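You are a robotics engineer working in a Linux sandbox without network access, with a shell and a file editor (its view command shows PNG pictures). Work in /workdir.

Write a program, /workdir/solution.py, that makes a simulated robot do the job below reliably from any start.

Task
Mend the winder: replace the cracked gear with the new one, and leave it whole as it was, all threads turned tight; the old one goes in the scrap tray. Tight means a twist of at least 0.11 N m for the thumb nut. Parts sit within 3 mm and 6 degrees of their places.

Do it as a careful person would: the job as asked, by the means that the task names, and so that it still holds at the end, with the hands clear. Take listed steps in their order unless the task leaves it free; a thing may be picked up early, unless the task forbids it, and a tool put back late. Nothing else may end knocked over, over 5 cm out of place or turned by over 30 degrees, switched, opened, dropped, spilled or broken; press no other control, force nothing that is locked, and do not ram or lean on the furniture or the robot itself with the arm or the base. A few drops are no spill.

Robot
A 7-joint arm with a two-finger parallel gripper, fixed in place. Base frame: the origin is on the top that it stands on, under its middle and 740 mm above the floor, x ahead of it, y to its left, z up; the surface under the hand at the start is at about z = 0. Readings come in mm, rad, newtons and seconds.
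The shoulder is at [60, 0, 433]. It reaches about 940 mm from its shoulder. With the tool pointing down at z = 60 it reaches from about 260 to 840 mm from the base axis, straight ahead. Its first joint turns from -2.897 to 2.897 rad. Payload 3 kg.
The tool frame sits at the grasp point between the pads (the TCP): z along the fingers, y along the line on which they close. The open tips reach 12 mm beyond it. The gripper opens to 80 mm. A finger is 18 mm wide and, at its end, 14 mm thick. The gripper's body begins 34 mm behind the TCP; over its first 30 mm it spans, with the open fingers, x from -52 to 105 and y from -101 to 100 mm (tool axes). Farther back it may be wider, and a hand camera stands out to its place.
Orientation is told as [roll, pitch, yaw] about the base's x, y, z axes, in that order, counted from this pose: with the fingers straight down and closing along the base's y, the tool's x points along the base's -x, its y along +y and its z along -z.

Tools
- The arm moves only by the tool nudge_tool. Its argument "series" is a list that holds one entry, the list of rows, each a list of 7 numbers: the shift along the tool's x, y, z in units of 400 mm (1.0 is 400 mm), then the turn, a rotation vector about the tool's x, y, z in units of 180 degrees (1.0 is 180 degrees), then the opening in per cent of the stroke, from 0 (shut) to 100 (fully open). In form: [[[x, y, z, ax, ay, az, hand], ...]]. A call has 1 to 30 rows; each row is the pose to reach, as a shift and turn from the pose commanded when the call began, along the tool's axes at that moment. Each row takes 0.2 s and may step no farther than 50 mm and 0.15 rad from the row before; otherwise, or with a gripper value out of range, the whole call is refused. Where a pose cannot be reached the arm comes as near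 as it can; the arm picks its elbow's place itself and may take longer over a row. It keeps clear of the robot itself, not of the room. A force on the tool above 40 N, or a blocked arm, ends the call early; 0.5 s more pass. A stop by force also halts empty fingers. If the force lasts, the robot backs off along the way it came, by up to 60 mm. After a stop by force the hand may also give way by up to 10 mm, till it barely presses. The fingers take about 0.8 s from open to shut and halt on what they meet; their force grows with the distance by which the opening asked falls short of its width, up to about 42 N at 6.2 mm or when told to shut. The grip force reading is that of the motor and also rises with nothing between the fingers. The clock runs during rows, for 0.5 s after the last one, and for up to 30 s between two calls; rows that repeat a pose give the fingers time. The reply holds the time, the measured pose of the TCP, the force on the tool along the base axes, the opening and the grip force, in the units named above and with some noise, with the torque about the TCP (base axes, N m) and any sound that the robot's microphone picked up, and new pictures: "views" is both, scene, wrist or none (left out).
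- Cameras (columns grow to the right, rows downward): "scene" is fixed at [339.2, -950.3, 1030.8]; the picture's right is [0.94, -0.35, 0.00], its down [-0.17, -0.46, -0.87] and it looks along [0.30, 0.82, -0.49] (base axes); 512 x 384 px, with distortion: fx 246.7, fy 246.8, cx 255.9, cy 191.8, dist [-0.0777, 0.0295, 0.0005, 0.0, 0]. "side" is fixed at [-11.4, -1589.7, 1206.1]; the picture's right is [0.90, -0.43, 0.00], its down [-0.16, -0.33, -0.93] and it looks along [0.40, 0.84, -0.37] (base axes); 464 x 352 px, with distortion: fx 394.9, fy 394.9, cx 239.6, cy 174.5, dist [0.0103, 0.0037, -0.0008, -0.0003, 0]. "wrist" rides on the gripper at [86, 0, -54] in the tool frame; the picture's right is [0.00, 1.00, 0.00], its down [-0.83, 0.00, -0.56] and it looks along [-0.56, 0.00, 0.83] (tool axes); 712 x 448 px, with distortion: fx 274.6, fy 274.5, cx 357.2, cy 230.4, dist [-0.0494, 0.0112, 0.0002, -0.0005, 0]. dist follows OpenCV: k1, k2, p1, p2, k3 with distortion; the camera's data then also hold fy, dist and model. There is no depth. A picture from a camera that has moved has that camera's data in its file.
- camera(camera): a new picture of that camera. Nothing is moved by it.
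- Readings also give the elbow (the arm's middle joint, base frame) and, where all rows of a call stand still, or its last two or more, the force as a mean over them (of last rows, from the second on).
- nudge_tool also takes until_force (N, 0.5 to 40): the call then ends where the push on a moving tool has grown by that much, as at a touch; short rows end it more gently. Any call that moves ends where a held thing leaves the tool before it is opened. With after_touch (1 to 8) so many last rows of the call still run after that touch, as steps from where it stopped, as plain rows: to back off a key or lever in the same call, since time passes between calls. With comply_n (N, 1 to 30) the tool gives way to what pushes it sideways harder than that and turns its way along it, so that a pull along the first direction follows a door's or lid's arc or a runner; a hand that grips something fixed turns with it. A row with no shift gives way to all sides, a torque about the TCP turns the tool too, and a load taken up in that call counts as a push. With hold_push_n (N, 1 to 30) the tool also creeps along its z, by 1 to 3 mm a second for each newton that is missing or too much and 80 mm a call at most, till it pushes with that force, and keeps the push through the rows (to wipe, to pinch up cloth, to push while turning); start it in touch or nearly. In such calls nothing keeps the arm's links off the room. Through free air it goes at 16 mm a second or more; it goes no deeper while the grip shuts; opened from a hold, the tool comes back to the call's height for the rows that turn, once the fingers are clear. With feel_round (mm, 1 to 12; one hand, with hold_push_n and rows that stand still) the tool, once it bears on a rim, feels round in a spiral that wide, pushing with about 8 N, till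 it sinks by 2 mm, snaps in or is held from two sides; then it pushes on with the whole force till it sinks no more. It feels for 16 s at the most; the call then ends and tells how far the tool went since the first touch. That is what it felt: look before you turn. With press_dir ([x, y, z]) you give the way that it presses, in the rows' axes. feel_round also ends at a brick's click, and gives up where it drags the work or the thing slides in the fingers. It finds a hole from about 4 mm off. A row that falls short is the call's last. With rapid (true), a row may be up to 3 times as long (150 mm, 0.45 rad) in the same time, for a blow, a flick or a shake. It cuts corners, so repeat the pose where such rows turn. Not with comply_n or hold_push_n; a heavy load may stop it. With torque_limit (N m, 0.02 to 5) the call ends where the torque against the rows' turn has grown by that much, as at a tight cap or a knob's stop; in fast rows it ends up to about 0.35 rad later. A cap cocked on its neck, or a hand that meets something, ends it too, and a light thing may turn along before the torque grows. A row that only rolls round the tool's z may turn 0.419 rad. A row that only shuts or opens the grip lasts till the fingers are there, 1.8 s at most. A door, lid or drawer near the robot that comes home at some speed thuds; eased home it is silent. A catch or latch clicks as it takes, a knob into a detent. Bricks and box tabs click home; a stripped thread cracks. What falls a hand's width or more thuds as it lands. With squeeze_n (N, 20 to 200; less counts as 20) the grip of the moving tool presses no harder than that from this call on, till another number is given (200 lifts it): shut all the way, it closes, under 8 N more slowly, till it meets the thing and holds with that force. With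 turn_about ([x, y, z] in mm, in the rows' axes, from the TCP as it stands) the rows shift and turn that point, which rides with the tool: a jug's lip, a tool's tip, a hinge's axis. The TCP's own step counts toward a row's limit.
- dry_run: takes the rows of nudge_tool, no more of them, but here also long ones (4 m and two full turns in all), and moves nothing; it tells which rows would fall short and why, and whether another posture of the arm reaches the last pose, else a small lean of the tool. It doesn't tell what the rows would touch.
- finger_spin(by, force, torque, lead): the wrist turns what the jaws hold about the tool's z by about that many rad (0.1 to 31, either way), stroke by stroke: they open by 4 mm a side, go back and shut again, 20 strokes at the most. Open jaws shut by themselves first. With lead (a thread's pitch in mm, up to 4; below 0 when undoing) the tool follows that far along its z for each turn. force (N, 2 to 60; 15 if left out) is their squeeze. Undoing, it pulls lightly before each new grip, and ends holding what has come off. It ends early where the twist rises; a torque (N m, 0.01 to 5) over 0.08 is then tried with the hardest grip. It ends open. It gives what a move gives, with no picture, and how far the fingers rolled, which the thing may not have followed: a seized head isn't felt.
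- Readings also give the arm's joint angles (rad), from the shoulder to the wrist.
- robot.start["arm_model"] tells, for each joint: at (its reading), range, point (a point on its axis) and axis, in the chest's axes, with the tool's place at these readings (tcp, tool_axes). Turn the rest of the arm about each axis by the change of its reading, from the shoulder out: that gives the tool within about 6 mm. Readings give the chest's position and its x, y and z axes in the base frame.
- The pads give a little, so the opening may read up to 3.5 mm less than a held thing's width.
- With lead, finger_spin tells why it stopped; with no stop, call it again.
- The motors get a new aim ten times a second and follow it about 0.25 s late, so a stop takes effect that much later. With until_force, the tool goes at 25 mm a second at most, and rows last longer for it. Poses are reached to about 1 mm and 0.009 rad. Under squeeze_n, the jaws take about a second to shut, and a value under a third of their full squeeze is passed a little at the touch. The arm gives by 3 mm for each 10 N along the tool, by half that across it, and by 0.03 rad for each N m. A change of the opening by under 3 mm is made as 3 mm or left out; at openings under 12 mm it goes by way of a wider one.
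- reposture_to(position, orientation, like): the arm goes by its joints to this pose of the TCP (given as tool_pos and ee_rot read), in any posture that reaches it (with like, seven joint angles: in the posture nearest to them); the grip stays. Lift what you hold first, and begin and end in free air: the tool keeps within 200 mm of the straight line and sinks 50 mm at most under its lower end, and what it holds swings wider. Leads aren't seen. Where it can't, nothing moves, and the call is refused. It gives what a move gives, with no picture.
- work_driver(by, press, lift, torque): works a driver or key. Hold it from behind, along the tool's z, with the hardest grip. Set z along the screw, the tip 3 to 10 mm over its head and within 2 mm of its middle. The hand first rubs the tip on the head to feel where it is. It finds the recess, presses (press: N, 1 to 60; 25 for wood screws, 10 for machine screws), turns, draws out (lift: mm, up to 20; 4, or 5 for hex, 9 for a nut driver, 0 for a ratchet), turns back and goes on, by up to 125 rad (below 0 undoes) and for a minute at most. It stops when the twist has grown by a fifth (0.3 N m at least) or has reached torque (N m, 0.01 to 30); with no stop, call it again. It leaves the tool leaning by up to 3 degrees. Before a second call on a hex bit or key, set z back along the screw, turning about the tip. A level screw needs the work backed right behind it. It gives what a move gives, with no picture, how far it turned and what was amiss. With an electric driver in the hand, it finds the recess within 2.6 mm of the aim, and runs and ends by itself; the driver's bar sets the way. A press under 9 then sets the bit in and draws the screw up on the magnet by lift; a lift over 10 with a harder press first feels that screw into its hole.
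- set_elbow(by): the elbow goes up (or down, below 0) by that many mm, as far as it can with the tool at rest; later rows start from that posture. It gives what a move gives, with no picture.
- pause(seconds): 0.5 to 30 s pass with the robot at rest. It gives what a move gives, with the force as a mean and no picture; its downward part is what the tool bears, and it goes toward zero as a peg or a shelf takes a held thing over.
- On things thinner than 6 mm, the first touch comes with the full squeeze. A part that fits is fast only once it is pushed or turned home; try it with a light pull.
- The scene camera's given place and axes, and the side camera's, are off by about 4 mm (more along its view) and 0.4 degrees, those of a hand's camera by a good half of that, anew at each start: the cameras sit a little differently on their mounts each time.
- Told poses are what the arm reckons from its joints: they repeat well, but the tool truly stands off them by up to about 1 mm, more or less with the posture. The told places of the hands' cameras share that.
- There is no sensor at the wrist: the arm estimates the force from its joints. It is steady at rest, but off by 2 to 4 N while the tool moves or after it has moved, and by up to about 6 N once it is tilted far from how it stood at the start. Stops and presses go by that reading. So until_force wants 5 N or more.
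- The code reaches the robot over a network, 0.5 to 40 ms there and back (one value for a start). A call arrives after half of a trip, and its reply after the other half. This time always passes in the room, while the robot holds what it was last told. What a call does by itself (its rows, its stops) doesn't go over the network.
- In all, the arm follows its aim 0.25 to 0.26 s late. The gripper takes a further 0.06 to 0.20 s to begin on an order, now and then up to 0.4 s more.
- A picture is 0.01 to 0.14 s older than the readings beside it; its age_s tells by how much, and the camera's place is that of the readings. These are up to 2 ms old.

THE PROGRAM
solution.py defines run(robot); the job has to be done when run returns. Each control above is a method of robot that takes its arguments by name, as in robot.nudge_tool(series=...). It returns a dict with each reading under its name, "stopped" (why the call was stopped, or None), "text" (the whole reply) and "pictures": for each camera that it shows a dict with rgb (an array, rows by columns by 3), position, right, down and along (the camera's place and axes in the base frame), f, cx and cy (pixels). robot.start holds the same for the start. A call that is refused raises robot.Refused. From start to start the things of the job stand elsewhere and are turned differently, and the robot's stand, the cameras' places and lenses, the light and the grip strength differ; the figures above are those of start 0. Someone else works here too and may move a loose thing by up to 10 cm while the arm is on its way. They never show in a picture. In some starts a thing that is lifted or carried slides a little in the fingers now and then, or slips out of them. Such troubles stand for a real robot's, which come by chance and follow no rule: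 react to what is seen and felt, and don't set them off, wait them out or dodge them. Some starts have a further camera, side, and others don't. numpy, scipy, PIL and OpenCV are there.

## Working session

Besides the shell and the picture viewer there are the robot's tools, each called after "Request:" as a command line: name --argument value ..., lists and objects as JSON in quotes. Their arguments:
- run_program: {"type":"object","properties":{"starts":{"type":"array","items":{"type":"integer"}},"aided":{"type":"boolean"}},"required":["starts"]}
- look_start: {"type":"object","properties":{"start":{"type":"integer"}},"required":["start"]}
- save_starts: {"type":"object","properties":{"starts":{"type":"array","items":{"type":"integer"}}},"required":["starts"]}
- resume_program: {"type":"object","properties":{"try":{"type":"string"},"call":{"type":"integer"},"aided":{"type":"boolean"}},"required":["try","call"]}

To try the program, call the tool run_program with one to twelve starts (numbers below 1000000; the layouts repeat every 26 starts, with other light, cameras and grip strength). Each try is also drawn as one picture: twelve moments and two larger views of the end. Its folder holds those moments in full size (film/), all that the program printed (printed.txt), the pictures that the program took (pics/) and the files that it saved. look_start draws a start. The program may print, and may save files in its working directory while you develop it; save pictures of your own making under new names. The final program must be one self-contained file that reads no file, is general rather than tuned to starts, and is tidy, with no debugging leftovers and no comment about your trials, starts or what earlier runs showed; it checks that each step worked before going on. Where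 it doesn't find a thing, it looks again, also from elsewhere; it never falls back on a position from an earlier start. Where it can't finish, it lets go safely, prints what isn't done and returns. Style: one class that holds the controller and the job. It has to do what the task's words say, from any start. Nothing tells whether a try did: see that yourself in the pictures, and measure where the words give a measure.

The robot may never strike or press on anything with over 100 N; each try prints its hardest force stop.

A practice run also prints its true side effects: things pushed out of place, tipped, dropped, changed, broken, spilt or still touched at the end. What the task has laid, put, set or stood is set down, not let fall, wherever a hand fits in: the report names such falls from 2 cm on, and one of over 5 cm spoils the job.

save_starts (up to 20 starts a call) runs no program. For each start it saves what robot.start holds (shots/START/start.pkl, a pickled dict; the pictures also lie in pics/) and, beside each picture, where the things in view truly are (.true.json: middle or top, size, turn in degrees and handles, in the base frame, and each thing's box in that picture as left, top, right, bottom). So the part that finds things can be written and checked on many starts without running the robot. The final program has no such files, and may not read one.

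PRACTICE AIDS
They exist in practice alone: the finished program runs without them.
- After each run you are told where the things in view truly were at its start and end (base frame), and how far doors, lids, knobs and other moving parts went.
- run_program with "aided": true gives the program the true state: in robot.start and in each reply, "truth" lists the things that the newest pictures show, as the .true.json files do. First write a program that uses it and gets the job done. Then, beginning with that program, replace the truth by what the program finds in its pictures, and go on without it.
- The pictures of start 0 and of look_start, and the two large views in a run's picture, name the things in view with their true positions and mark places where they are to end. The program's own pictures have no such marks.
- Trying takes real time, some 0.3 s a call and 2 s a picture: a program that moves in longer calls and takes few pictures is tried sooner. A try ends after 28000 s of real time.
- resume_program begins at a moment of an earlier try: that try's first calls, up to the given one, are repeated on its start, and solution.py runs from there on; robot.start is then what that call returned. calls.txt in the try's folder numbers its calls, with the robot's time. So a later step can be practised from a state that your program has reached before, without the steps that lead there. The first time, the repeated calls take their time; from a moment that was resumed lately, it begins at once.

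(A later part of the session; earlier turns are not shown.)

```bash
cd /workdir; cat src/a_head.py; cat src/c_robot.py
```

```text
"""Mends the winder: takes it apart, scraps the cracked gear and builds it up again on the new one.

Lengths are in mm and angles in rad; a pose is a 4 x 4 matrix in the robot's base frame. Things are
found by their colours, then measured by fitting their outlines to the wrist camera's pictures.
"""
from contextlib import suppress
from itertools import product
from operator import itemgetter
from types import SimpleNamespace as Record

import cv2
import numpy as np
from scipy.spatial import ConvexHull
from scipy.spatial.transform import Rotation

COLOURS = {
    'table': (118, 140, 172), 'plate': (115, 80, 62), 'brass': (160, 120, 35),
    'steel': (160, 158, 162), 'yellow': (182, 148, 70), 'white': (220, 220, 218),
    'red': (162, 62, 57), 'wood': (170, 128, 86), 'green': (48, 88, 66),
    'hole': (35, 24, 14), 'bore': (62, 58, 50), 'tray': (106, 110, 115), 'finger': (50, 50, 52)}
STUFF = {name: number for number, name in enumerate(COLOURS)}


# Poses

def turn(vector):
    return cv2.Rodrigues(np.array(vector, float))[0]


def pose(position=(0, 0, 0), axes=np.eye(3)):
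    matrix = np.eye(4)
    matrix[:3, :3], matrix[:3, 3] = axes, position
    return matrix


def upright(position, yaw):
    return pose(position, turn([0, 0, yaw]))


def raised(matrix, height):
    return pose([0, 0, height]) @ matrix


def apply(matrix, points):
    return np.asarray(points, float) @ matrix[:3, :3].T + matrix[:3, 3]


def yaw_of(matrix):
    return np.arctan2(matrix[1, 0], matrix[0, 0])


def tilt_of(matrix):
    return np.arccos(np.clip(matrix[2, 2], -1, 1))


def wrap(angle, period=2 * np.pi):
    return (angle + period / 2) % period - period / 2


def apart(first, second):
    """The distance and the angle between two poses."""
    return (np.linalg.norm(first[:3, 3] - second[:3, 3]),
            Rotation.from_matrix(first[:3, :3].T @ second[:3, :3]).magnitude())


# Shapes: a shape is a list of convex bodies, each of one stuff

def solid(stuff, points):
    """A convex body with its face planes and its edges."""
    points = np.asarray(points, float)
    hull = ConvexHull(points)
    planes = hull.equations
    face, corner = np.nonzero(hull.neighbors > np.arange(len(planes))[:, None])
    other = hull.neighbors[face, corner]
    sharp = (planes[face, :3] * planes[other, :3]).sum(1) < 0.99999
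    face, corner, other = face[sharp], corner[sharp], other[sharp]
    ends = np.stack([hull.simplices[face, (corner + k) % 3] for k in (1, 2)], 1)
    middle = (points.min(0) + points.max(0)) / 2
    return Record(stuff=stuff, points=points, ends=ends, middle=middle,
                  sides=np.stack([planes[face], planes[other]], 1),
                  planes=np.unique(planes.round(6), axis=0),
                  radius=np.linalg.norm(points - middle, axis=1).max())


def lathe(stuff, profile, at=(0, 0), sides=32):
    """A round body from (radius, height) pairs."""
    angles = np.arange(sides) * 2 * np.pi / sides
    return solid(stuff, [(at[0] + r * np.cos(a), at[1] + r * np.sin(a), z) for r, z in profile for a in angles])


def block(stuff, xs, ys, profile):
    """A square-cornered body from (inset, height) pairs."""
    return solid(stuff, [(x + i * inset, y + j * inset, z) for inset, z in profile
                         for x, i in zip(xs, (1, -1)) for y, j in zip(ys, (1, -1))])


def moved(shape, matrix):
    return [solid(body.stuff, apply(matrix, body.points)) for body in shape]


def ring_of(body, count, phase=0.0):
    return [moved([body], upright((0, 0, 0), 2 * np.pi * (k + phase) / count))[0] for k in range(count)]


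def plate_shape():
    """The winder's foot, with the gear's axle at the origin and the bobbin's behind it."""
    return ([block('plate', (-205, 114.8), (-52, 52), [(2.7, 0), (0, 2.7), (0, 14.1), (1.3, 17.2), (4.4, 18.5)]),
             lathe('steel', [(4, 21), (4, 66)], sides=16),
             lathe('steel', [(3, 66), (3, 74.2), (2.3, 74.9)], sides=16),
             lathe('steel', [(4, 21), (4, 68), (2.5, 70)], (-81, 0), 16)]
            + [lathe('brass', [(12, 18.5), (12, 21)], (x, 0), 24) for x in (0, -81)]
            + [lathe('steel', [(5.5, 18.5), (5.5, 19), (3.3, 19.1)], (x, y), 16)
               for x in (-191.7, 101.4) for y in (-38, 38)])


def gear_shape(stuff, bore):
    tooth = [(r, side * half, z) for r, full, tapered in ((55, 3.6, 2.0), (62.7, 1.0, 0.55)) for side in (-1, 1)
             for half, z in ((tapered, 0), (full, 3.1), (full, 8.8), (tapered, 11.9))]
    return [lathe(stuff, [(57, 0), (57, 11.9)], sides=80), lathe(stuff, [(14.5, 11.9), (14.5, 35.5)]),
            block(stuff, (-7.8, 7.8), (-7.8, 7.8), [(0, 35.5), (0, 42), (0.8, 44)]),
            block(bore, (-4.33, 4.33), (-4.33, 4.33), [(0, 44), (0, 44.05)])] + ring_of(solid(stuff, tooth), 40)


def blank_shape(stuff):
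    """A gear without its teeth, which are easily taken for one another."""
    return [lathe(stuff, [(59.5, 0), (59.5, 11.9)], sides=48)]


def bobbin_shape():
    return [lathe('red', [(21, 0), (21, 16.5)], sides=14), lathe('red', [(46, 16.5), (46, 20.7)], sides=64),
            lathe('wood', [(20.2, 20.7), (15.25, 108.9), (13.6, 112)])]


def crank_shape():
    return (ring_of(block('green', (8.35, 14.9), (-14.9, 14.9), [(0, 0), (0, 9.4)]), 4)
            + [block('green', (14.9, 55), (-7.8, 7.8), [(0, 0.4), (0, 9)]),
               lathe('wood', [(5.6, 9), (8.9, 15.2), (8.9, 42.1), (7.7, 44.7)], (45.3, 0), 24)])


def nut_shape():
    """Eight lobes, with a flat between two of them facing each axis."""
    cos, sin = np.cos(np.pi / 8), np.sin(np.pi / 8)
    lobe = [point for inset, z in ((0, 4.5), (0, 15.9), (1.9, 18)) for side in (-1, 1) for point in (
        (13.65 - inset, side * 0.95, z), ((12.65 - inset) * cos, side * (12.65 - inset) * sin, z))]
    return (ring_of(solid('brass', lobe + [(0, 0, 4.5), (0, 0, 18)]), 8, 0.5)
            + [lathe('brass', [(9.3, 0), (9.3, 4.5)], sides=16), lathe('hole', [(3, -0.05), (3, 18.05)], sides=16)])


def tray_shape():
    end = np.array([(74, 70, 0), (79, 70, 0), (80, 74, 22), (83.5, 74, 22)])
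    wall, corner = solid('tray', [*end, *end * [1, -1, 1]]), solid('tray', [*end, *end[:, [1, 0, 2]], (81, 81, 22)])
    return ring_of(wall, 4) + ring_of(corner, 4) + [block('tray', (-76, 76), (-76, 76), [(0, 0), (0, 4)]),
                                                    block('white', (-45, 45), (16, 44), [(0, 4), (0, 4.1)])]


def on_leaflet(x, z):
    return x, 0.56 * z - 96, z


def leaflet_shape():
    """A board that leans back over its foot, in strips so that the map can follow its slope."""
    levels = np.linspace(0, 265, 13)
    strips = [[np.add(on_leaflet(x, z), [0, back, 0]) for x in (-210, 210) for z in strip for back in (0, 3)]
              for strip in zip(levels, levels[1:])]
    return [solid('white', strip) for strip in strips] + [block('white', (-160, 160), (-90, 96), [(0, 0), (0, 2)])]


def leaflet_marks():
    """The blank margin of the leaflet's face, and the table in front of it."""
    along = np.linspace(-200, 200, 15)
    margin = [(x, z) for x in along for z in (12, 255)] + [(x, z) for x in (-200, 200) for z in (12, 36, 60, 120, 180)]
    table = [(x, -110, 0) for x in along] + [(x, y, 0) for x in (-228, 228) for y in (-110, -96, -80)]
    return {STUFF['white']: np.array([on_leaflet(*spot) for spot in margin]), STUFF['table']: np.array(table)}


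def finger_shape(gap):
    """The fingers in the tool frame, a little oversize: they hide what lies behind them."""
    links = ([(0, 13, 10.5), (16, 13, 10.5), (0, -13, 10.5), (19, -13, 10.5)],
             [(2, -13, 11), (19, -13, 11), (2, -45, 14), (34, -45, 14)])
    return [solid('finger', [(end * half, side * (gap / 2 + y), z) for y, z, half in link for end in (-1, 1)])
            for side in (-1, 1) for link in links]


def corners_of(thing):
    return apply(thing.pose, np.concatenate([body.points for body in thing.shape]))


# Maps of the table

CELL = 4.0
MAP_POINTS = np.mgrid[-1100:1100:CELL, -1100:1100:CELL, 0:1].transpose(1, 2, 3, 0)[:, :, 0]


def cells_of(points):
    return np.clip(np.round((points[..., :2] - MAP_POINTS[0, 0, :2]) / CELL).astype(int), 0, len(MAP_POINTS) - 1)


def read_map(chart, points):
    cells = cells_of(points)
    return chart[cells[..., 0], cells[..., 1]]


def distance_to(mask):
    return cv2.distanceTransform((~mask).astype(np.uint8), cv2.DIST_L2, 5) * CELL


def widened(chart, radius):
    size = 2 * int(radius / CELL) + 1
    return cv2.dilate(chart, cv2.getStructuringElement(cv2.MORPH_ELLIPSE, (size, size)))


def height_map(things):
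    heights = np.zeros(MAP_POINTS.shape[:2], np.float32)
    bodies = [apply(thing.pose, body.points) for thing in things for body in thing.shape]
    for points in sorted(bodies, key=lambda body: body[:, 2].max()):
        cv2.fillConvexPoly(heights, cv2.convexHull(cells_of(points)[:, ::-1].astype(np.int32)), points[:, 2].max())
    return heights


# The robot

FIRST_JOINT = np.array([60.0, 0.0])
DOWN = np.diag([-1.0, 1.0, -1.0])
REACH = 762
SHOULDER_HEIGHT, UPPER_ARM, FOREARM, FOREARM_KINK = 433, 326.6, 392.8, 0.21
HAND_UNDERSIDE = np.array(
    [(x, y, -34) for x in (-26, -9, 9, 26) for y in np.linspace(-101, 101, 13)]
    + [(x, y, -51) for x in (-55, 45, 65, 85, 104) for y in np.linspace(-45, 45, 6)]
    + [(55 * np.cos(a), 55 * np.sin(a), z) for a in np.arange(8) * np.pi / 4 for z in (-110, -200)])
FOREARM_UNDERSIDE = np.array(
    [(back, *side) for back in (-55, 0, 55, 110) for side in ((-55, 35), (-25, 70), (30, 70), (90, 68), (132, 40))]
    + [(back, *side) for back in (170, 230, 300) for side in ((-55, 35), (0, 70), (75, 40))])
STAND_SPAN = np.array([(-200, -125), (150, 215)])
STAND = Record(shape=[block('finger', *STAND_SPAN.T, [(0, 70), (0, 100)])], pose=np.eye(4))


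def hand_pose(position, heading, lean=0.0):
    """The tool pointing down with its camera facing along heading, and leaning its fingers that way."""
    return pose(position, turn([0, 0, heading]) @ turn([0, -lean, 0]) @ DOWN)


def heading_of(tool):
    return yaw_of(tool[:3, :3] @ DOWN)


def backed(tool, distance):
    return tool @ pose([0, 0, -distance])


def bearing_of(point):
    return np.arctan2(point[1] - FIRST_JOINT[1], point[0] - FIRST_JOINT[0])


def radius_of(point):
    return np.linalg.norm(point[..., :2] - FIRST_JOINT, axis=-1)


def point_at(radius, bearing, height):
    return np.array([*(FIRST_JOINT + radius * np.array([np.cos(bearing), np.sin(bearing)])), height])


def to_polar(tool):
    """Radius, bearing, height, two tilts and the twist, which is counted within the last joint's range."""
    bearing = bearing_of(tool[:3, 3])
    axes = turn([0, 0, -bearing]) @ tool[:3, :3] @ DOWN
    tilt = np.array([-axes[1, 2], axes[0, 2], 0]) / np.sinc(tilt_of(axes) / np.pi)
    twist = wrap(yaw_of(turn(-tilt) @ axes) - np.pi / 4) + np.pi / 4
    return np.array([radius_of(tool[:3, 3]), bearing, tool[2, 3], tilt[0], tilt[1], twist])


def from_polar(polar):
    axes = turn([0, 0, polar[1]]) @ turn([polar[3], polar[4], 0]) @ turn([0, 0, polar[5]]) @ DOWN
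    return pose(point_at(*polar[:3]), axes)


def paced(path, step):
    """Points along a polar path that are a row apart."""
    poses = [from_polar(point) for point in path]
    progress = np.cumsum([0] + [max(distance / step, angle / 0.13) for distance, angle in map(apart, poses, poses[1:])])
    marks = np.linspace(0, progress[-1], int(progress[-1]) + 2)[1:]
    return np.column_stack([np.interp(marks, progress, column) for column in path.T])


def off_stand(point):
    """The level step from the robot's stand to a point."""
    return np.append(point[:2] - np.clip(point[:2], *STAND_SPAN), 0)


def clearance(heights, tool, points):
    """The least height above the map of points that ride with the tool."""
    points = apply(tool, points)
    return (points[:, 2] - read_map(heights, points)).min()


def hand_points(gap):
    """The low points of the hand with its fingertips and its camera's line of sight, in the tool's frame."""
    tips = [(x, side * (gap / 2 + y), 12) for x in (-9, 9) for y in (0, 14) for side in (-1, 1)]
    return np.concatenate([HAND_UNDERSIDE, tips, [(26, 0, -16), (44, 0, -28)]])


def wrist_of(tool):
    flange = apply(tool, [0, 0, -207])
    outward = np.cross(tool[:3, 2], turn([0, 0, bearing_of(flange)])[:, 1])
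    return flange - 88 * outward / np.linalg.norm(outward)


def cramp(tool):
    """By how much the wrist would be nearer to the shoulder than the folded elbow allows."""
    return max(220 - np.linalg.norm(wrist_of(tool) - point_at(0, 0, SHOULDER_HEIGHT)), 0)


def is_over_table(tool):
    """Tells whether the hand's body and the wrist stay above the table."""
    return apply(tool, HAND_UNDERSIDE)[:, 2].min() > 0 and wrist_of(tool)[2] > 80 and tilt_of(tool[:3, :3] @ DOWN) < 1.1


def posture(tool):
    """The wrist's frame (back along the forearm, left, down), and how far the tool is bent down and left from there."""
    wrist = wrist_of(tool)
    out, up = radius_of(wrist), wrist[2] - SHOULDER_HEIGHT
    span = np.hypot(out, up)
    corner = np.arccos(min((span ** 2 + FOREARM ** 2 - UPPER_ARM ** 2) / (2 * FOREARM * span), 1))
    slope = np.arctan2(out, up) + corner + FOREARM_KINK - np.pi / 2
    axes = turn([0, 0, bearing_of(wrist)]) @ turn([0, slope, 0]) @ DOWN
    back, left, down = tool[:3, 2] @ axes
    return pose(wrist, axes), np.arctan2(down, -back), left


def strain(heights, tool):
    """A cost for a wrist that is too low, too far out or bent too far, and for a forearm too near to something."""
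    wrist, down, left = posture(tool)
    span = np.linalg.norm(wrist[:3, 3] - point_at(0, 0, SHOULDER_HEIGHT))
    return (0.1 * max(110 - wrist[2, 3], 0) + 0.1 * max(span - 705, 0) + 15 * max(abs(left) - 0.4 - down, 0)
            + 0.3 * max(15 - headroom(heights, tool), 0))


def headroom(heights, tool):
    """The forearm's least height above the map; it rolls as the tool leans aside."""
    wrist, down, left = posture(tool)
    roll = np.arctan2(-left, max(down, 0) + 0.2)
    return clearance(heights, wrist @ pose(axes=turn([roll, 0, 0])), FOREARM_UNDERSIDE)


def lack_of_height(heights, tool, points):
    """By how much the hand has to rise for its points and the forearm to pass safely over the map."""
    return max(22 - clearance(heights, tool, points), 15 - headroom(heights, tool))


def eased(tool):
    """A pose for looking, moved away from the robot till the arm has room."""
    return from_polar(to_polar(tool) + [1.3 * cramp(tool), 0, 0, 0, 0, 0])


def effort(heights, tool, points):
    """A cost for a pose of the hand: awkward for the arm, or with its points too near to something."""
    twist, tilt = to_polar(tool)[5], tilt_of(tool[:3, :3] @ DOWN)
    return (abs(twist - 0.2) + 8 * max(abs(twist - np.pi / 4) - 2.3, 0) + tilt + 2 * tilt ** 2 + strain(heights, tool)
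            + 0.04 * cramp(raised(tool, 45)) + 0.7 * max(3 - clearance(heights, tool, points), 0))


# The job's things

def holds(point, rise, headings, leans, depths=(0,)):
    """Poses of the hand round a point of a part; the more it leans, the more the point rises."""
    return np.array([backed(hand_pose(np.add(point, [0, 0, rise * abs(lean)]), heading, lean), depth)
                     for heading in headings for lean in leans for depth in depths])


def part(shape, seat, entry, grasp, width, symmetry, usual, slanted, steady):
    """A part of the winder.

    seat: its place on the plate; entry: how far above that it meets its axle; grasp, width: where the fingers
    close, and on what width; symmetry: how many of its yaws are as good as one another; usual, slanted: its holds
    when it stands and when it has fallen over; steady: the tilt from which it falls back upright by itself.
    """
    return Record(shape=shape, seat=np.array(seat, float), entry=entry, grasp=np.array(grasp, float), width=width,
                  symmetry=symmetry, usual=usual, slanted=slanted, steady=steady, pose=None)


def known_things():
    any_way, flats, leans = np.arange(-12, 12) * np.pi / 12, (np.arange(8) + 0.5) * np.pi / 4, (0, -0.3, -0.55)
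    hub, spindle, handle, lobes, slants = (0, 0, 26), (0, 0, 95), (45.3, 0, 35), (0, 0, 18), np.linspace(-3, 3, 41)
    gear = (0, 0, 21), 54, hub, 29.5, 4, holds(hub, 6, any_way, leans), holds(hub, 6, any_way, slants[16:25]), 0.5
    things = {
        'cracked gear': part(gear_shape('yellow', 'hole'), *gear),
        'new gear': part(gear_shape('white', 'bore'), *gear),
        'bobbin': part(bobbin_shape(), (-81, 0, 21), 49, spindle, 32, 1, holds(spindle, 0, any_way, [0]),
                       holds(spindle, -6, any_way, slants, (0, 5)), 0.25),
        'crank': part(crank_shape(), (0, 0, 56.3), 18.5, handle, 17.5, 1,
                      holds(handle, -6, any_way[5:20], (*leans, 0.3, 0.55)),
                      holds(handle, -6, any_way, slants, (0, 5, 9)), 0.27),
        'nut': part(nut_shape(), (0, 0, 67), 8, lobes, 25.4, 8, holds(lobes, 0, flats, [0]),
                    holds(lobes, -5.5, flats, slants, (0, 4, 8)), 0.5),
        'plate': Record(shape=plate_shape(), symmetry=1, pose=None),
        'guide': Record(shape=[lathe('steel', [(13, 18.5), (13, 92)], (-162, 0), 8)], pose=None),
        'tray': Record(shape=tray_shape(), symmetry=1, pose=None),
        'leaflet': Record(shape=leaflet_shape(), pose=None)}
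    whole = sum((moved(things[name].shape, at_rest(name, things[name].seat)) for name in FITTED), plate_shape())
    return dict(things, winder=Record(shape=whole, symmetry=1, pose=None))


def tipped(angle):
    """The crank, drooping over the edge of the gear's hub."""
    return pose([14.5, 0, 0], turn([0, angle, 0])) @ pose([-14.5, 0, 0])


def at_rest(name, seat):
    """A part's pose on the plate."""
    return pose(seat) @ tipped(0.07 if name == 'crank' else 0)


FITTED = ('cracked gear', 'bobbin', 'crank', 'nut')
SURVEY_HEIGHT = 380
TRAY_FLOOR = 4
PITCH = 1.0
GEAR_TEETH, PINION_TEETH = 40, 14
SWING = np.pi / 4
MOST_STROKES = 40
LIGHT_SQUEEZE, FULL_SQUEEZE = 20, 200
TIGHT = 0.3
ATTEMPTS = 5
RIPPLE = {'cracked gear': np.pi / 20, 'new gear': np.pi / 20, 'nut': np.pi / 4}
FOUND = 0.55
WIDE = (20, 13, 8, 5, 3, 2)
ROUGH = (30, 30, 0.1, 0.001, 0.001, 0.2)
RESTING = (6, 6, 0.7, 0.004, 0.004, 0.15)
LOOSE = (3, 3, 3, 0.08, 0.08, 0.15)
FALLEN = (5, 5, 5, 0.2, 0.2, 0.2)


class Trouble(Exception):
    """A step did not work; it may be tried again."""
```

```bash
cd /workdir; ls runs/048_start218 runs/048_start218/* | head -80; cat dev/w0.py dev/run0.py dev/mk.sh dev/sm.py
```

```text
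runs/048_start218/calls.txt
runs/048_start218/film.png
runs/048_start218/log.txt
runs/048_start218/printed.txt
runs/048_start218/solution.py
runs/048_start218/state0.pkl
runs/048_start218/state1.pkl
runs/048_start218/state2.pkl
runs/048_start218/state3.pkl
runs/048_start218/state4.pkl
runs/048_start218/state5.pkl
runs/048_start218/state6.pkl
runs/048_start218/state7.pkl
runs/048_start218/state8.pkl
runs/048_start218/state9.pkl
runs/048_start218/v005.pkl
runs/048_start218/v009.pkl
runs/048_start218/v012.pkl
runs/048_start218/v015.pkl
runs/048_start218/v018.pkl
runs/048_start218/v023.pkl
runs/048_start218/v027.pkl
runs/048_start218/v030.pkl
runs/048_start218/v033.pkl
runs/048_start218/v036.pkl
runs/048_start218/v039.pkl
runs/048_start218/v043.pkl
runs/048_start218/v045.pkl
runs/048_start218/v116.pkl
runs/048_start218/v121.pkl
runs/048_start218/v126.pkl
runs/048_start218/v131.pkl
runs/048_start218/v133.pkl
runs/048_start218/v136.pkl
runs/048_start218/v142.pkl
runs/048_start218/v147.pkl
runs/048_start218/v152.pkl
runs/048_start218/v154.pkl
runs/048_start218/v157.pkl
runs/048_start218/v158.pkl
runs/048_start218/v163.pkl
runs/048_start218/v168.pkl
runs/048_start218/v173.pkl
runs/048_start218/v175.pkl
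runs/048_start218/v178.pkl
runs/048_start218/v185.pkl
runs/048_start218/v191.pkl
runs/048_start218/v195.pkl
runs/048_start218/v196.pkl
runs/048_start218/v201.pkl
runs/048_start218/v208.pkl
runs/048_start218/v209.pkl
runs/048_start218/v214.pkl
runs/048_start218/v216.pkl
runs/048_start218/v218.pkl
runs/048_start218/v223.pkl
runs/048_start218/v227.pkl
runs/048_start218/v230.pkl
runs/048_start218/v235.pkl
runs/048_start218/v237.pkl
runs/048_start218/v239.pkl
runs/048_start218/v244.pkl
runs/048_start218/v248.pkl
runs/048_start218/v251.pkl
runs/048_start218/v256.pkl
runs/048_start218/v258.pkl
runs/048_start218/v261.pkl
runs/048_start218/v266.pkl
runs/048_start218/v269.pkl
runs/048_start218/v272.pkl
runs/048_start218/v277.pkl
runs/048_start218/v279.pkl
runs/048_start218/v281.pkl
runs/048_start218/v286.pkl
runs/048_start218/v295.pkl
runs/048_start218/v297.pkl
runs/048_start218/v304.pkl
runs/048_start218/v317.pkl
runs/048_start218/v328.pkl
runs/048_start218/v339.pkl


# ---- development wrapper
import pickle, time, os, glob, traceback, sys
np.set_printoptions(precision=2, suppress=True, linewidth=200)
LOG = open('log.txt', 'w', buffering=1)
def log(*a): print(*a, file=LOG)
def show(p): return 'None' if p is None else f'({p[0,3]:.1f},{p[1,3]:.1f},{p[2,3]:.1f} y{np.degrees(yaw_of(p)):.1f} t{np.degrees(tilt_of(p)):.1f})'
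LIMIT = [900]; VERBOSE = [0]
class Counting:
    def __init__(s, robot, n): s.r = robot; s.n = n; s.start = robot.start if robot.start['time'] == 0 else dict(robot.start, pictures=dict(wrist=dict(rgb=np.ascontiguousarray(cv2.imread(sorted(glob.glob('/workdir/runs/*_' + os.getcwd().split('_')[-1] + '/pics/000_wrist.png'))[0])[..., ::-1])))); s.Refused = robot.Refused
    def __getattr__(s, name):
        def call(**kw):
            s.n += 1
            if s.n > LIMIT[0]: raise SystemExit('too many calls')
            r = getattr(s.r, name)(**kw)
            if VERBOSE[0] and name != 'dry_run':
                log(f'   <{s.n}> t{r["time"]:.1f} n{len(kw.get("series", [[]])[0])}', r['tool_pos'], 'yaw %.1f' % np.degrees(r['ee_rot'][2]), 'gap', r['finger_gap'], 'F', r['force'], 'T', r['ft_torque'][2], 'grip', r['grip_force'], str(r.get('stopped') or '')[:60])
            elif name != 'dry_run' and (r.get('stopped') or any(w in r['text'] for w in ('short', 'sound', 'heard', 'thud', 'click', 'crack'))):
                log(f'   [{s.n}] {name}', {k: v for k, v in kw.items() if k != 'series'}, 'STOP' if r.get('stopped') else '', ' | '.join(x for x in r['text'].split('\n') if not x.startswith(('chest', 'elbow', 'joint', 'stops so', 'time', 'grip_f', 'ee_rot', 'pict', 'ft_t', 'finger_gap')))[:330])
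            return r
        return call
class Dev(WinderMender):
    def log(self, *a): log(f'[{self.robot.n} t{self.reply["time"]:.0f}]', *a)
    def truth(self, name):
        name = {'nut': 'thumb nut', 'tray': 'scrap tray', 'winder': 'cracked gear'}.get(name, name)
        for t in self.reply.get('truth') or []:
            if t['name'] == name: return f"true {t.get('centre', t.get('top'))} y{t['yaw']} t{t.get('tilt')}"
        return ''
    def look(self):
        view = super().look()
        pickle.dump(dict(pic=self.reply['pictures']['wrist'], tool=self.tool, gap=self.reply['finger_gap'], mount=self.mount, truth=self.reply.get('truth'),
                         poses={n: t.pose for n, t in self.things.items()}, held=self.held), open(f'v{self.robot.n:03d}.pkl', 'wb'))
        view.number = self.robot.n
        return view
    def measure(self, name, views, spread=None, guess=None):
        r = super().measure(name, views, spread, guess)
        g = self.things[name].pose if guess is None else guess
        self.best = max(self.best, r.match) if getattr(self, 'quiet', 0) else 0
        if not getattr(self, 'quiet', 0): self.log(f'  measure {name} v{views[0].number} {r.match:.2f}', show(r.pose), 'moved', r.pose[:3, 3] - g[:3, 3], self.truth(name))
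        return r
    def seek(self, name, view, *a, **k):
        self.quiet = 1; r = super().seek(name, view, *a, **k); self.quiet = 0
        self.log(f'  seek {name} v{view.number} {r.match:.2f}', show(r.pose), self.truth(name))
        return r
    def travel(self, target):
        try: super().travel(target)
        finally: self.log('  travel', to_polar(target), 'q', np.array(self.reply['joint angles']))
    def plan_grasp(self, name, *a):
        g = super().plan_grasp(name, *a); self.log('  grasp', name, to_polar(g), 'hold', show(np.linalg.inv(self.things[name].pose) @ g @ pose(axes=DOWN))); return g
    def examine(self, name, middle, radius):
        self.quiet = 1; t = time.process_time(); ok = super().examine(name, middle, radius); self.quiet = 0
        self.log(f'  examine {name} v{self.robot.n} {ok} best {self.best:.2f}', middle, radius, show(self.things[name].pose), self.truth(name), 'cpu %.1f' % (time.process_time() - t)); self.best = 0
        return ok
    best = 0
    def find_leaflet(self, views):
        t = time.process_time(); super().find_leaflet(views); self.log('  leaflet', show(self.things['leaflet'].pose), self.truth('leaflet'), 'cpu %.1f' % (time.process_time() - t))
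    def attempt(self, step, *a):
        def logged(*a):
            try: step(*a)
            except (Trouble, self.robot.Refused) as e:
                self.log('TROUBLE', e); raise
        t = time.process_time()
        ok = super().attempt(logged, *a)
        names = [s[1:] for s in self.steps()]
        if ok and (step, *a) in names:
            self.save(names.index((step, *a))); log('   cpu', round(time.process_time() - t, 1), 'mount', self.mount[:3, 3])
        return ok
    first = 0
    def pull_tight(self):
        VERBOSE[0] = 1; r = super().pull_tight(); VERBOSE[0] = 0
        return r
    def let_go(self):
        self.log('  let go', self.held, show(self.things[self.held].pose), self.reply['force'], self.reply['ft_torque'], self.reply['joint angles'])
        super().let_go()
    def save(self, k):
        pickle.dump(dict(step=k, n=self.robot.n, time=self.reply['time'], state={a: v for a, v in self.__dict__.items() if a not in ('robot', 'reply', 'things')},
                         poses={n: t.pose for n, t in self.things.items()}), open(f'state{k}.pkl', 'wb'))
        self.log(f'=== step {k} done')
def revive(robot):
    m = Dev(Counting(robot, 0)); k = 0
    if robot.start['time'] > 0:
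        start = os.getcwd().split('_')[-1]
        for f in sorted(glob.glob(f'/workdir/runs/*_{start}/state*.pkl'), reverse=True):
            d = pickle.load(open(f, 'rb'))
            if abs(d['time'] - robot.start['time']) < 1.5 and np.linalg.norm(d['state']['tool'][:3, 3] - robot.start['tool_pos']) < 3:
                m.__dict__.update(d['state']); k = d['step'] + 1; m.robot.n = d['n']
                for n, p in d['poses'].items(): m.things[n].pose = p
                print('revived', f); break
        else: raise SystemExit('no state')
    return m, k
def force_state(robot, f, n=0):
    m = Dev(Counting(robot, n)); d = pickle.load(open('/workdir/runs/' + f, 'rb'))
    m.__dict__.update(d['state'])
    for k, p in d['poses'].items(): m.things[k].pose = p
    m.take_reading(robot.start); m.opening = robot.start['finger_gap']
    return m
def run(robot):
    m, first = revive(robot)
    steps = m.steps()[first:]
    while steps and m.attempt(*steps[0][1:]): steps.pop(0)
    m.withdraw()
    print('LEFT', [s[0] for s in steps]); m.log('LEFT', [s[0] for s in steps])
#!/bin/bash
cd /workdir; cat src/[a-d]_*.py > solution.py
[ "$1" = clean ] || cat dev/w0.py dev/${1:-run0}.py >> solution.py
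python -m py_compile solution.py
"summary of the latest n runs"
import sys,glob,re,os
n=int(sys.argv[1]) if len(sys.argv)>1 else 1
for d in sorted(glob.glob('/workdir/runs/[0-9]*'))[-n:]:
    if not os.path.exists(d+'/log.txt'): print(d,'no log'); continue
    L=open(d+'/log.txt').read().split('\n')
    steps=[re.search(r't(\d+)',l).group(1) for l in L if '=== step' in l]
    ms=sorted((float(m.group(3)),m.group(1),m.group(2)) for l in L for m in [re.search(r'measure (.*?) (v\d+) (\d\.\d+)',l)] if m)
    print('##',os.path.basename(d),'steps',' '.join(steps),'| low',' '.join(f'{b[:7]}:{c}:{a}' for a,b,c in ms[:4]))
    shown=0
    for l in L:
        if 'TROUBLE' in l or 'LEFT' in l or 'passed its limit' in l or 'short' in l or 'thud' in l or 'examine' in l or 'DROP' in l:
            shown+=1
            if shown<=int(os.environ.get('N',12)): print('    ',l[:190])
    print('    ',open(d+'/printed.txt').read().strip()[-120:].replace('\n',' / '))
```

```bash
cd /workdir; for s in 218 250; do echo "#### $s"; sed -n '/=== step 7 done/,$p' runs/048_start$s/log.txt | cut -c1-210 | head -80; done
```

```text
#### 218
[251 t424] === step 7 done
   cpu 0.9 mount [-1.51 -0.25 -2.16]
[252 t424]   grasp crank [644.68  -0.71  34.86   0.     0.     0.06] hold (45.3,0.0,35.0 y-15.0 t0.0)
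[255 t429]   travel [644.7   -0.71  89.57   0.     0.     0.06] q [-0.62  0.84 -0.1   1.77  0.14  0.53 -0.15]
[256 t429]   measure crank v256 0.72 (505.6,-403.9,0.1 y-22.8 t0.0) moved [-0.22  0.42  0.18] 
[258 t434]   measure crank v258 0.84 (506.0,-404.0,0.3 y-22.8 t0.1) moved [ 0.39 -0.17  0.21] 
[261 t437]   measure crank v261 0.84 (505.9,-404.1,0.4 y-22.5 t0.2) moved [-0.04 -0.12  0.09] 
[265 t442]   travel [563.11  -0.48 117.08  -0.    -0.     0.22] q [-0.45  0.61 -0.03  2.13  0.03  0.4  -0.24]
[266 t443]   measure crank v266 0.92 (514.6,-260.2,82.2 y0.3 t2.1) moved [ 0.42 -0.11 -0.66] 
[266 t443]   measure new gear v266 0.95 (514.8,-259.4,21.2 y-89.5 t0.2) moved [ 0.19  0.08 -0.13] 
[269 t448]   measure crank v269 0.72 (515.1,-259.6,56.3 y-0.1 t0.3) moved [ 0.2  -0.11 -0.48] 
[269 t448]   let go crank (515.1,-259.6,56.3 y-0.1 t0.3) [1.8, -1.0, 0.2] [0.04, 0.16, 0.06] [-0.471, 0.682, -0.007, 2.079, 0.047, 0.412, -0.264]
[272 t452]   measure crank v272 0.80 (514.8,-260.1,57.6 y0.5 t11.2) moved [-0.34 -0.53  1.24] 
[272 t452] === step 8 done
   cpu 1.7 mount [-1.51 -0.25 -2.16]
[273 t452]   grasp nut [539.41  -0.8   17.76  -0.    -0.     0.01] hold (0.0,0.0,18.0 y-22.5 t0.0)
[276 t457]   travel [539.41  -0.8   62.81  -0.    -0.     0.01] q [-0.67  0.72 -0.1   2.15  0.22  0.28 -0.16]
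[277 t458]   measure nut v277 0.85 (435.7,-386.9,-0.3 y-22.1 t0.0) moved [ 0.    0.14 -0.01] 
[279 t462]   measure nut v279 0.90 (435.8,-386.8,-0.0 y-22.5 t0.0) moved [0.08 0.11 0.23] 
[281 t464]   measure nut v281 0.88 (436.0,-386.7,-0.1 y-22.0 t0.9) moved [ 0.19  0.13 -0.06] 
[285 t471]   travel [523.68  -0.52 100.29  -0.    -0.01   1.3 ] q [-0.69  0.6   0.13  2.26 -0.28  0.28 -1.09]
[286 t471]   measure nut v286 0.84 (514.6,-258.9,82.6 y67.2 t1.1) moved [0.13 0.21 0.07] 
   [288] nudge_tool {'until_force': 6} STOP tool_pos: [514.6, -260.5, 90.2] | force: [0.8, 1.4, 2.5] | stopped in row 7: the force on the tool changed by as much as was asked; the commanded pose now lies on the
[294 t484]   travel [523.72  -0.52 121.09  -0.     0.     1.3 ] q [-0.69  0.54  0.14  2.27 -0.2   0.34 -1.16]
[295 t485]   measure nut v295 0.86 (514.1,-259.7,72.8 y-22.1 t0.3) moved [-0.78 -0.29 -0.27] 
[297 t488]   measure nut v297 0.89 (514.5,-259.4,72.5 y-22.0 t0.4) moved [ 0.38  0.3  -0.31] 
   [301] nudge_tool {'torque_limit': 0.21} STOP tool_pos: [514.6, -260.6, 91.5] | force: [2.1, -0.2, 2.4] | stopped in row 3: the torque grew by the amount asked; the commanded pose is now the measured one
[304 t501]   measure nut v304 0.89 (514.6,-259.4,72.2 y-121.8 t0.0) moved [ 0.13  0.03 -0.03] 
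   [314] nudge_tool {'torque_limit': 0.21} STOP tool_pos: [514.5, -260.2, 90.5] | force: [-0.2, 0.8, 0.0] | stopped in row 4: the torque grew by the amount asked; the commanded pose is now the measured one
[317 t530]   measure nut v317 0.85 (514.2,-259.6,71.5 y-133.3 t0.0) moved [-0.37 -0.21  0.3 ] 
   [325] nudge_tool {'torque_limit': 0.21} STOP tool_pos: [514.7, -260.2, 89.7] | force: [-2.2, -0.3, 0.2] | stopped in row 4: the torque grew by the amount asked; the commanded pose is now the measured one
[328 t553]   measure nut v328 0.88 (514.1,-259.5,70.7 y-47.1 t0.1) moved [-0.13  0.13 -0.06] 
   [336] nudge_tool {'torque_limit': 0.21} STOP tool_pos: [514.7, -260.2, 88.4] | force: [1.3, 0.8, 0.4] | stopped in row 5: the torque grew by the amount asked; the commanded pose is now the measured one
[339 t576]   measure nut v339 0.90 (514.2,-259.5,69.9 y32.9 t0.1) moved [ 0.06 -0.06 -0.  ] 
   [347] nudge_tool {'torque_limit': 0.21} STOP tool_pos: [514.2, -260.3, 88.2] | force: [0.4, 1.0, 1.8] | stopped in row 3: the torque grew by the amount asked; the commanded pose is now the measured one
[350 t600]   measure nut v350 0.88 (514.7,-259.6,69.1 y103.9 t0.1) moved [ 0.5  -0.03  0.02] 
   [352] nudge_tool {'torque_limit': 0.21} STOP tool_pos: [514.2, -260.2, 87.9] | force: [1.7, 1.0, 1.7] | stopped in row 3: the torque grew by the amount asked; the commanded pose is now the measured one
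[355 t607]   measure nut v355 0.87 (514.4,-259.6,69.1 y90.2 t0.1) moved [-0.21 -0.06  0.04] 
   [357] nudge_tool {'torque_limit': 0.21} STOP tool_pos: [514.4, -260.1, 87.6] | force: [1.6, 0.9, 2.1] | stopped in row 3: the torque grew by the amount asked; the commanded pose is now the measured one
[360 t613]   measure nut v360 0.89 (514.5,-259.3,69.0 y79.8 t0.2) moved [ 0.07  0.34 -0.1 ] 
   [362] nudge_tool {'torque_limit': 0.21} STOP tool_pos: [514.5, -260.2, 87.7] | force: [0.2, 0.9, 1.1] | stopped in row 3: the torque grew by the amount asked; the commanded pose is now the measured one
[365 t619]   measure nut v365 0.89 (514.6,-259.3,68.9 y66.5 t0.2) moved [ 0.07 -0.03 -0.01] 
   [367] nudge_tool {'torque_limit': 0.21} STOP tool_pos: [514.3, -260.2, 87.5] | force: [1.7, -0.1, 1.2] | stopped in row 3: the torque grew by the amount asked; the commanded pose is now the measured one
[370 t625]   measure nut v370 0.88 (514.1,-259.8,69.1 y49.9 t0.2) moved [-0.47 -0.48  0.25] 
   [374] nudge_tool {'torque_limit': 0.21} STOP tool_pos: [514.2, -260.2, 87.1] | force: [1.5, 1.0, 2.2] | stopped in row 3: the torque grew by the amount asked; the commanded pose is now the measured one
[377 t637]   measure nut v377 0.87 (514.2,-259.8,68.7 y-46.8 t0.3) moved [ 0.09 -0.04 -0.18] 
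   [385] nudge_tool {'torque_limit': 0.21} STOP tool_pos: [514.3, -259.9, 86.0] | force: [2.0, 2.0, 0.3] | stopped in row 7: the torque grew by the amount asked; the commanded pose is now the measured one
[388 t663]   measure nut v388 0.89 (514.4,-259.8,68.0 y-2.3 t0.3) moved [0.23 0.03 0.19] 
   <389> t664.9 n5 [514.5, -260.1, 85.7] yaw 20.3 gap 25.5 F [2.0, 0.7, 1.6] T -0.06 grip 31.2 
   <390> t665.6 n1 [514.5, -260.1, 85.7] yaw 19.0 gap 25.5 F [2.3, 1.6, 1.6] T 0.1 grip 31.3 
   <391> t666.4 n1 [514.5, -260.1, 85.7] yaw 17.4 gap 25.5 F [1.2, 0.1, 0.8] T 0.11 grip 31.5 
   <392> t667.1 n1 [514.5, -260.1, 85.7] yaw 16.2 gap 25.5 F [0.6, -0.4, 0.6] T 0.06 grip 30.7 
   <393> t667.8 n1 [514.5, -260.1, 85.7] yaw 14.6 gap 25.5 F [-0.3, 1.1, 1.0] T 0.03 grip 31.1 
   <394> t668.6 n1 [514.5, -260.1, 85.7] yaw 13.1 gap 25.5 F [0.6, 1.0, 1.1] T 0.08 grip 31.1 
   <395> t669.3 n1 [514.5, -260.1, 85.7] yaw 11.9 gap 25.5 F [0.3, 1.2, -0.1] T 0.19 grip 31.2 
   <396> t670.1 n1 [514.5, -260.1, 85.7] yaw 10.4 gap 25.5 F [-1.3, -0.1, -0.1] T 0.29 grip 30.8 
[399 t673]   measure nut v399 0.92 (514.3,-259.8,68.0 y-11.0 t0.3) moved [-0.14  0.05  0.02] 
[400 t675] === step 9 done
   cpu 3.6 mount [-1.51 -0.25 -2.16]
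[403 t681]   travel [361.16  -1.63 260.    -0.     0.49   0.  ] q [-1.2   0.03 -0.43  2.49  0.01  1.11  0.  ]
[405 t682]   measure cracked gear v405 0.91 (37.7,-339.9,4.3 y-66.8 t0.1) moved [0.02 0.63 0.63] 
[408 t688]   travel [506.16  -0.54 170.    -0.     0.    -0.26] q [-0.62  0.37  0.07  2.37 -0.06  0.41  0.31]
[411 t692]   travel [506.16  -0.54 170.    -0.     0.     1.34] q [-0.97  0.41  0.38  2.36 -0.36  0.42 -1.08]
[412 t693]   measure new gear v409 0.91 (514.8,-259.3,21.4 y-89.7 t0.3) moved [-0.02  0.16  0.28] 
[412 t693]   measure bobbin v409 0.95 (433.4,-259.8,20.9 y-0.0 t0.1) moved [-0.24 -0.36  0.09] 
[412 t693]   measure crank v409 0.84 (514.6,-258.9,57.0 y-0.2 t5.8) moved [-0.19  1.17 -0.59] 
[412 t693] TROUBLE the crank is not in its place
[415 t700]   travel [361.16  -1.63 260.    -0.     0.49   0.  ] q [-1.41  0.02 -0.22  2.49  0.    1.11  0.  ]
[417 t702]   measure cracked gear v417 0.91 (37.5,-339.9,4.7 y-66.8 t0.0) moved [-0.17  0.01  0.4 ] 
[420 t708]   travel [506.16  -0.54 170.    -0.     0.    -0.26] q [-0.84  0.38  0.27  2.37 -0.25  0.41  0.45]
[424 t714]   travel [506.16  -0.54 170.    -0.     0.     1.34] q [-1.03  0.42  0.44  2.35 -0.42  0.44 -1.04]
[425 t715]   measure new gear v421 0.91 (514.5,-259.2,21.8 y-89.7 t0.2) moved [-0.35  0.06  0.38] 
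[425 t715]   measure bobbin v421 0.95 (433.2,-259.7,21.1 y-0.0 t0.1) moved [-0.12  0.11  0.23] 
[425 t715]   measure crank v421 0.84 (514.0,-258.9,57.6 y-0.1 t6.0) moved [-0.54  0.01  0.62] 
[425 t715] TROUBLE the crank is not in its place
[428 t722]   travel [361.16  -1.63 260.    -0.     0.49   0.  ] q [-1.48  0.02 -0.15  2.49  0.    1.11  0.  ]
[430 t723]   measure cracked gear v430 0.91 (37.7,-339.5,5.1 y-66.8 t0.0) moved [0.2  0.37 0.32] 
[433 t729]   travel [506.16  -0.54 170.    -0.     0.    -0.26] q [-0.89  0.39  0.31  2.36 -0.28  0.42  0.46]
[437 t734]   travel [506.16  -0.54 170.    -0.     0.     1.34] q [-1.06  0.42  0.47  2.35 -0.44  0.45 -1.03]
[438 t735]   measure new gear v434 0.90 (514.7,-259.1,21.9 y-89.7 t0.1) moved [0.18 0.1  0.08] 
#### 250
[246 t408] === step 7 done
   cpu 0.9 mount [0.26 0.82 0.37]
[247 t408]   grasp crank [681.97  -0.67  34.92   0.     0.     0.01] hold (45.3,0.0,35.0 y-15.0 t0.0)
[250 t413]   travel [681.97  -0.67  89.62   0.     0.     0.01] q [-0.69  0.92  0.03  1.59 -0.04  0.63  0.02]
[251 t413]   measure crank v251 0.69 (554.0,-404.1,0.0 y-22.9 t0.1) moved [-0.04  0.22  0.12] 
[253 t418]   measure crank v253 0.82 (553.7,-404.2,0.4 y-22.9 t0.2) moved [-0.29 -0.07  0.39] 
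[255 t420]   measure crank v255 0.80 (553.7,-404.0,0.6 y-22.5 t0.8) moved [-0.05  0.11  0.21] 
[259 t425]   travel [610.35  -0.44 117.31  -0.    -0.01   0.16] q [-0.56  0.7   0.11  1.95 -0.16  0.49 -0.05]
[260 t426]   measure crank v260 0.88 (566.3,-263.0,83.1 y-0.8 t1.3) moved [-0.11 -0.73 -0.02] 
[260 t426]   measure new gear v260 0.95 (565.9,-260.7,21.2 y89.6 t0.3) moved [0.2  0.28 0.  ] 
[263 t432]   measure crank v263 0.78 (565.8,-260.5,56.8 y-0.1 t0.6) moved [ 0.09  0.02 -0.16] 
[263 t432]   let go crank (565.8,-260.5,56.8 y-0.1 t0.6) [1.0, 1.0, 1.1] [-0.04, 0.07, 0.18] [-0.567, 0.768, 0.117, 1.913, -0.155, 0.478, -0.072]
[266 t435]   measure crank v266 0.84 (566.2,-260.7,58.3 y-0.4 t12.7) moved [ 0.42 -0.25  1.48] 
[266 t435] === step 8 done
   cpu 1.4 mount [0.26 0.82 0.37]
[267 t435]   grasp nut [574.73  -0.74  17.63  -0.    -0.    -0.05] hold (0.0,0.0,18.0 y-22.5 t0.0)
[270 t440]   travel [574.72  -0.74  62.68  -0.    -0.    -0.05] q [-0.74  0.77 -0.    2.03  0.    0.34  0.04]
[271 t441]   measure nut v271 0.00 (483.7,-388.4,-0.4 y-22.6 t0.0) moved [0. 0. 0.] 
[274 t445]   travel [603.37  -0.91 224.    -0.     0.23   0.  ] q [-0.87  0.55 -0.05  1.8   0.03  1.02 -0.01]
[277 t449]   travel [603.37  -0.57 224.    -0.     0.23   0.  ] q [-0.66  0.55  0.1   1.81 -0.06  1.02  0.04]
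[280 t451]   travel [594.74  -0.74 224.     0.     0.24   0.  ] q [-0.77  0.53  0.03  1.84 -0.01  1.01  0.01]
[283 t462]   travel [651.27  -0.95  82.81  -0.     0.18   0.  ] q [-0.91  0.93 -0.05  1.55  0.05  0.84 -0.03]
[286 t465]   travel [651.27  -0.73  82.81  -0.     0.18   0.  ] q [-0.73  0.93  0.    1.57  0.    0.82 -0.  ]
[289 t468]   travel [647.37  -0.84  82.81   0.     0.18   0.  ] q [-0.83  0.92 -0.01  1.58  0.01  0.83 -0.01]
[290 t469]   examine nut v290 True best 0.77 [ 483.67 -388.37   -0.37] 130 (479.8,-467.5,0.0 y22.8 t0.0)  cpu 16.7
[291 t469]   grasp nut [628.32  -0.84  18.    -0.     0.    -0.73] hold (-0.0,-0.0,18.0 y-112.5 t0.0)
[294 t481]   travel [628.32  -0.84  63.05  -0.     0.    -0.73] q [-0.7   0.87 -0.13  1.8   0.21  0.48  0.59]
[295 t482]   measure nut v295 0.83 (478.9,-468.1,0.1 y24.4 t0.0) moved [-0.92 -0.56  0.06] 
[297 t486]   measure nut v297 0.83 (478.5,-467.5,0.7 y23.2 t0.1) moved [-0.36  0.53  0.65] 
[299 t488]   measure nut v299 0.82 (479.1,-468.1,0.4 y22.3 t1.7) moved [ 0.63 -0.58 -0.27] 
[304 t496]   travel [569.55  -0.48 100.77  -0.02   0.02   1.26] q [-0.64  0.67  0.14  2.07 -0.28  0.43 -1.05]
[305 t497]   measure nut v305 0.86 (566.5,-262.5,82.8 y155.6 t3.1) moved [-0.02 -1.91 -0.35] 
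   [307] nudge_tool {'until_force': 6} STOP tool_pos: [564.9, -260.3, 91.7] | force: [-0.5, 0.1, -0.5] | stopped in row 6: the force on the tool changed by as much as was asked; the commanded pose now lies on t
[313 t510]   travel [567.66  -0.48 121.34  -0.     0.     1.26] q [-0.64  0.62  0.14  2.11 -0.22  0.43 -1.1 ]
[314 t511]   measure nut v314 0.84 (565.5,-261.3,73.0 y66.1 t2.4) moved [ 1.72 -1.24 -0.35] 
[316 t514]   measure nut v316 0.89 (566.2,-260.4,72.4 y66.0 t1.0) moved [ 0.66  0.85 -0.57] 
   [322] nudge_tool {'torque_limit': 0.21} STOP tool_pos: [565.6, -260.5, 89.8] | force: [-2.5, 0.4, -0.1] | stopped in row 8: the torque grew by the amount asked; the commanded pose is now the measured one
[325 t533]   measure nut v325 0.89 (566.3,-260.5,72.0 y170.1 t0.1) moved [ 0.13 -0.03  0.24] 
   [327] nudge_tool {'torque_limit': 0.21} STOP tool_pos: [565.0, -260.2, 89.8] | force: [-0.4, -0.4, 0.1] | stopped in row 5: the torque grew by the amount asked; the commanded pose is now the measured one
[330 t540]   measure nut v330 0.89 (566.0,-260.8,72.0 y140.4 t0.1) moved [-0.35 -0.32  0.08] 
   [334] nudge_tool {'torque_limit': 0.21} STOP tool_pos: [564.5, -260.2, 89.4] | force: [-0.9, 0.2, 1.7] | stopped in row 5: the torque grew by the amount asked; the commanded pose is now the measured one
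[337 t553]   measure nut v337 0.87 (566.3,-260.6,71.5 y28.7 t0.2) moved [ 0.35  0.2  -0.15] 
   [343] nudge_tool {'torque_limit': 0.21} STOP tool_pos: [564.8, -260.3, 88.5] | force: [0.3, -0.3, 0.0] | stopped in row 3: the torque grew by the amount asked; the commanded pose is now the measured one
[346 t570]   measure nut v346 0.90 (566.2,-260.8,71.0 y-173.2 t0.2) moved [-0.08 -0.2   0.02] 
   [366] nudge_tool {'torque_limit': 0.21} STOP tool_pos: [564.6, -260.1, 85.8] | force: [0.5, 0.8, 0.0] | stopped in row 5: the torque grew by the amount asked; the commanded pose is now the measured one
[369 t631]   measure nut v369 0.90 (566.2,-260.6,68.6 y68.2 t0.3) moved [-0.04  0.17 -0.03] 
   [373] nudge_tool {'torque_limit': 0.21} STOP tool_pos: [564.9, -260.0, 84.4] | force: [-1.6, -0.4, 0.5] | stopped in row 3: the torque grew by the amount asked; the commanded pose is now the measured one
[376 t643]   measure nut v376 0.91 (565.9,-260.9,68.4 y-40.9 t0.3) moved [-0.23 -0.23  0.09] 
   <377> t645.3 n4 [565.1, -259.9, 84.4] yaw 26.7 gap 25.5 F [-0.9, 0.6, 0.4] T 0.09 grip 34.1 
   <378> t646.0 n1 [565.1, -259.9, 84.4] yaw 25.4 gap 25.5 F [-0.3, 1.5, 0.0] T 0.07 grip 34.2 
   <379> t646.8 n1 [565.1, -259.9, 84.4] yaw 23.7 gap 25.5 F [-0.5, 0.7, 1.2] T 0.17 grip 33.9 
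   <380> t647.5 n1 [565.1, -259.9, 84.4] yaw 22.4 gap 25.5 F [0.0, 0.7, 0.1] T 0.27 grip 33.8 
   <381> t648.3 n1 [565.1, -259.9, 84.4] yaw 20.9 gap 25.5 F [-0.3, 0.0, -0.2] T 0.29 grip 33.8 
   <382> t649.0 n1 [565.1, -259.9, 84.4] yaw 19.6 gap 25.5 F [-0.1, 0.5, -0.8] T 0.16 grip 34.3 
   <383> t649.7 n1 [565.1, -259.9, 84.4] yaw 17.9 gap 25.5 F [-0.9, -0.4, -0.7] T 0.11 grip 34.2 
   <384> t650.5 n1 [565.1, -259.9, 84.4] yaw 16.6 gap 25.5 F [-0.6, -0.8, 0.1] T 0.08 grip 33.9 
   <385> t651.2 n1 [565.1, -259.9, 84.4] yaw 15.3 gap 25.5 F [-1.8, -0.9, 1.7] T 0.03 grip 34.5 
   <386> t651.9 n1 [565.1, -259.9, 84.4] yaw 13.6 gap 25.5 F [-0.4, -0.3, 0.4] T 0.01 grip 34.0 
   <387> t652.7 n1 [565.1, -259.9, 84.4] yaw 12.3 gap 25.5 F [-0.2, -1.3, 1.1] T -0.03 grip 34.4 
   <388> t653.4 n1 [565.1, -259.9, 84.4] yaw 11.0 gap 25.5 F [-0.4, -0.7, 1.5] T 0.15 grip 33.7 
   <389> t654.2 n1 [565.1, -259.9, 84.4] yaw 9.3 gap 25.5 F [0.8, 0.2, -0.4] T 0.01 grip 34.3 
   <390> t654.9 n1 [565.1, -259.9, 84.4] yaw 8.0 gap 25.5 F [1.1, -0.9, -1.3] T 0.05 grip 33.8 
   <391> t655.6 n1 [565.1, -259.9, 84.4] yaw 6.5 gap 25.5 F [-0.9, -1.1, -0.8] T 0.23 grip 34.2 
   <392> t656.4 n1 [565.1, -259.9, 84.4] yaw 5.3 gap 25.5 F [-1.2, -0.6, 1.1] T 0.2 grip 33.9 
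   <393> t657.1 n1 [565.1, -259.9, 84.4] yaw 3.9 gap 25.5 F [-1.1, 0.3, 0.5] T 0.2 grip 33.5 
   <394> t657.9 n1 [565.1, -259.9, 84.4] yaw 2.1 gap 25.5 F [0.7, 2.5, 0.1] T 0.0 grip 34.1 
   <395> t658.6 n1 [565.1, -259.9, 84.4] yaw 0.8 gap 25.5 F [0.4, 2.9, 1.4] T 0.11 grip 33.6 
   <396> t659.4 n1 [565.1, -259.9, 84.4] yaw -0.7 gap 25.5 F [0.2, 1.1, 1.6] T 0.03 grip 33.8 
   <397> t660.1 n1 [565.1, -259.9, 84.4] yaw -2.0 gap 25.5 F [-0.9, -0.4, 0.4] T 0.06 grip 33.8 
   [401] nudge_tool {'torque_limit': 0.21} STOP tool_pos: [565.1, -260.0, 84.1] | force: [-0.9, 0.7, 1.2] | stopped in row 2: the torque grew by the amount asked; the commanded pose is now the measured one
[404 t672]   measure nut v404 0.88 (566.2,-260.6,68.1 y-163.9 t0.4) moved [0.3  0.24 0.04] 
   <405> t673.6 n4 [565.0, -260.1, 84.0] yaw 38.5 gap 25.5 F [-0.9, 2.3, 0.4] T -0.1 grip 34.3 
   <406> t674.3 n1 [565.0, -260.1, 84.0] yaw 37.4 gap 25.5 F [-1.2, 1.7, -0.2] T -0.02 grip 33.9 
   <407> t675.1 n1 [565.0, -260.1, 84.0] yaw 35.9 gap 25.5 F [-1.5, 1.5, 0.2] T -0.13 grip 34.1 
   <408> t675.8 n1 [565.0, -260.1, 84.0] yaw 34.6 gap 25.5 F [-1.2, -0.2, -0.5] T -0.07 grip 34.0 
   <409> t676.5 n1 [565.0, -260.1, 84.0] yaw 33.3 gap 25.5 F [-1.3, -0.5, -1.1] T 0.05 grip 33.8 
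   <410> t677.3 n1 [565.0, -260.1, 84.0] yaw 31.5 gap 25.5 F [-0.1, 0.4, -0.7] T 0.1 grip 33.9 
   <411> t678.0 n1 [565.0, -260.1, 84.0] yaw 30.4 gap 25.5 F [0.0, 1.4, -0.1] T 0.04 grip 34.2 
   <412> t678.8 n1 [565.0, -260.1, 84.0] yaw 28.7 gap 25.5 F [-1.7, 0.6, -0.1] T 0.03 grip 34.1 
   <413> t679.5 n1 [565.0, -260.1, 84.0] yaw 27.4 gap 25.5 F [-1.4, -0.5, -0.1] T 0.01 grip 33.7 
```

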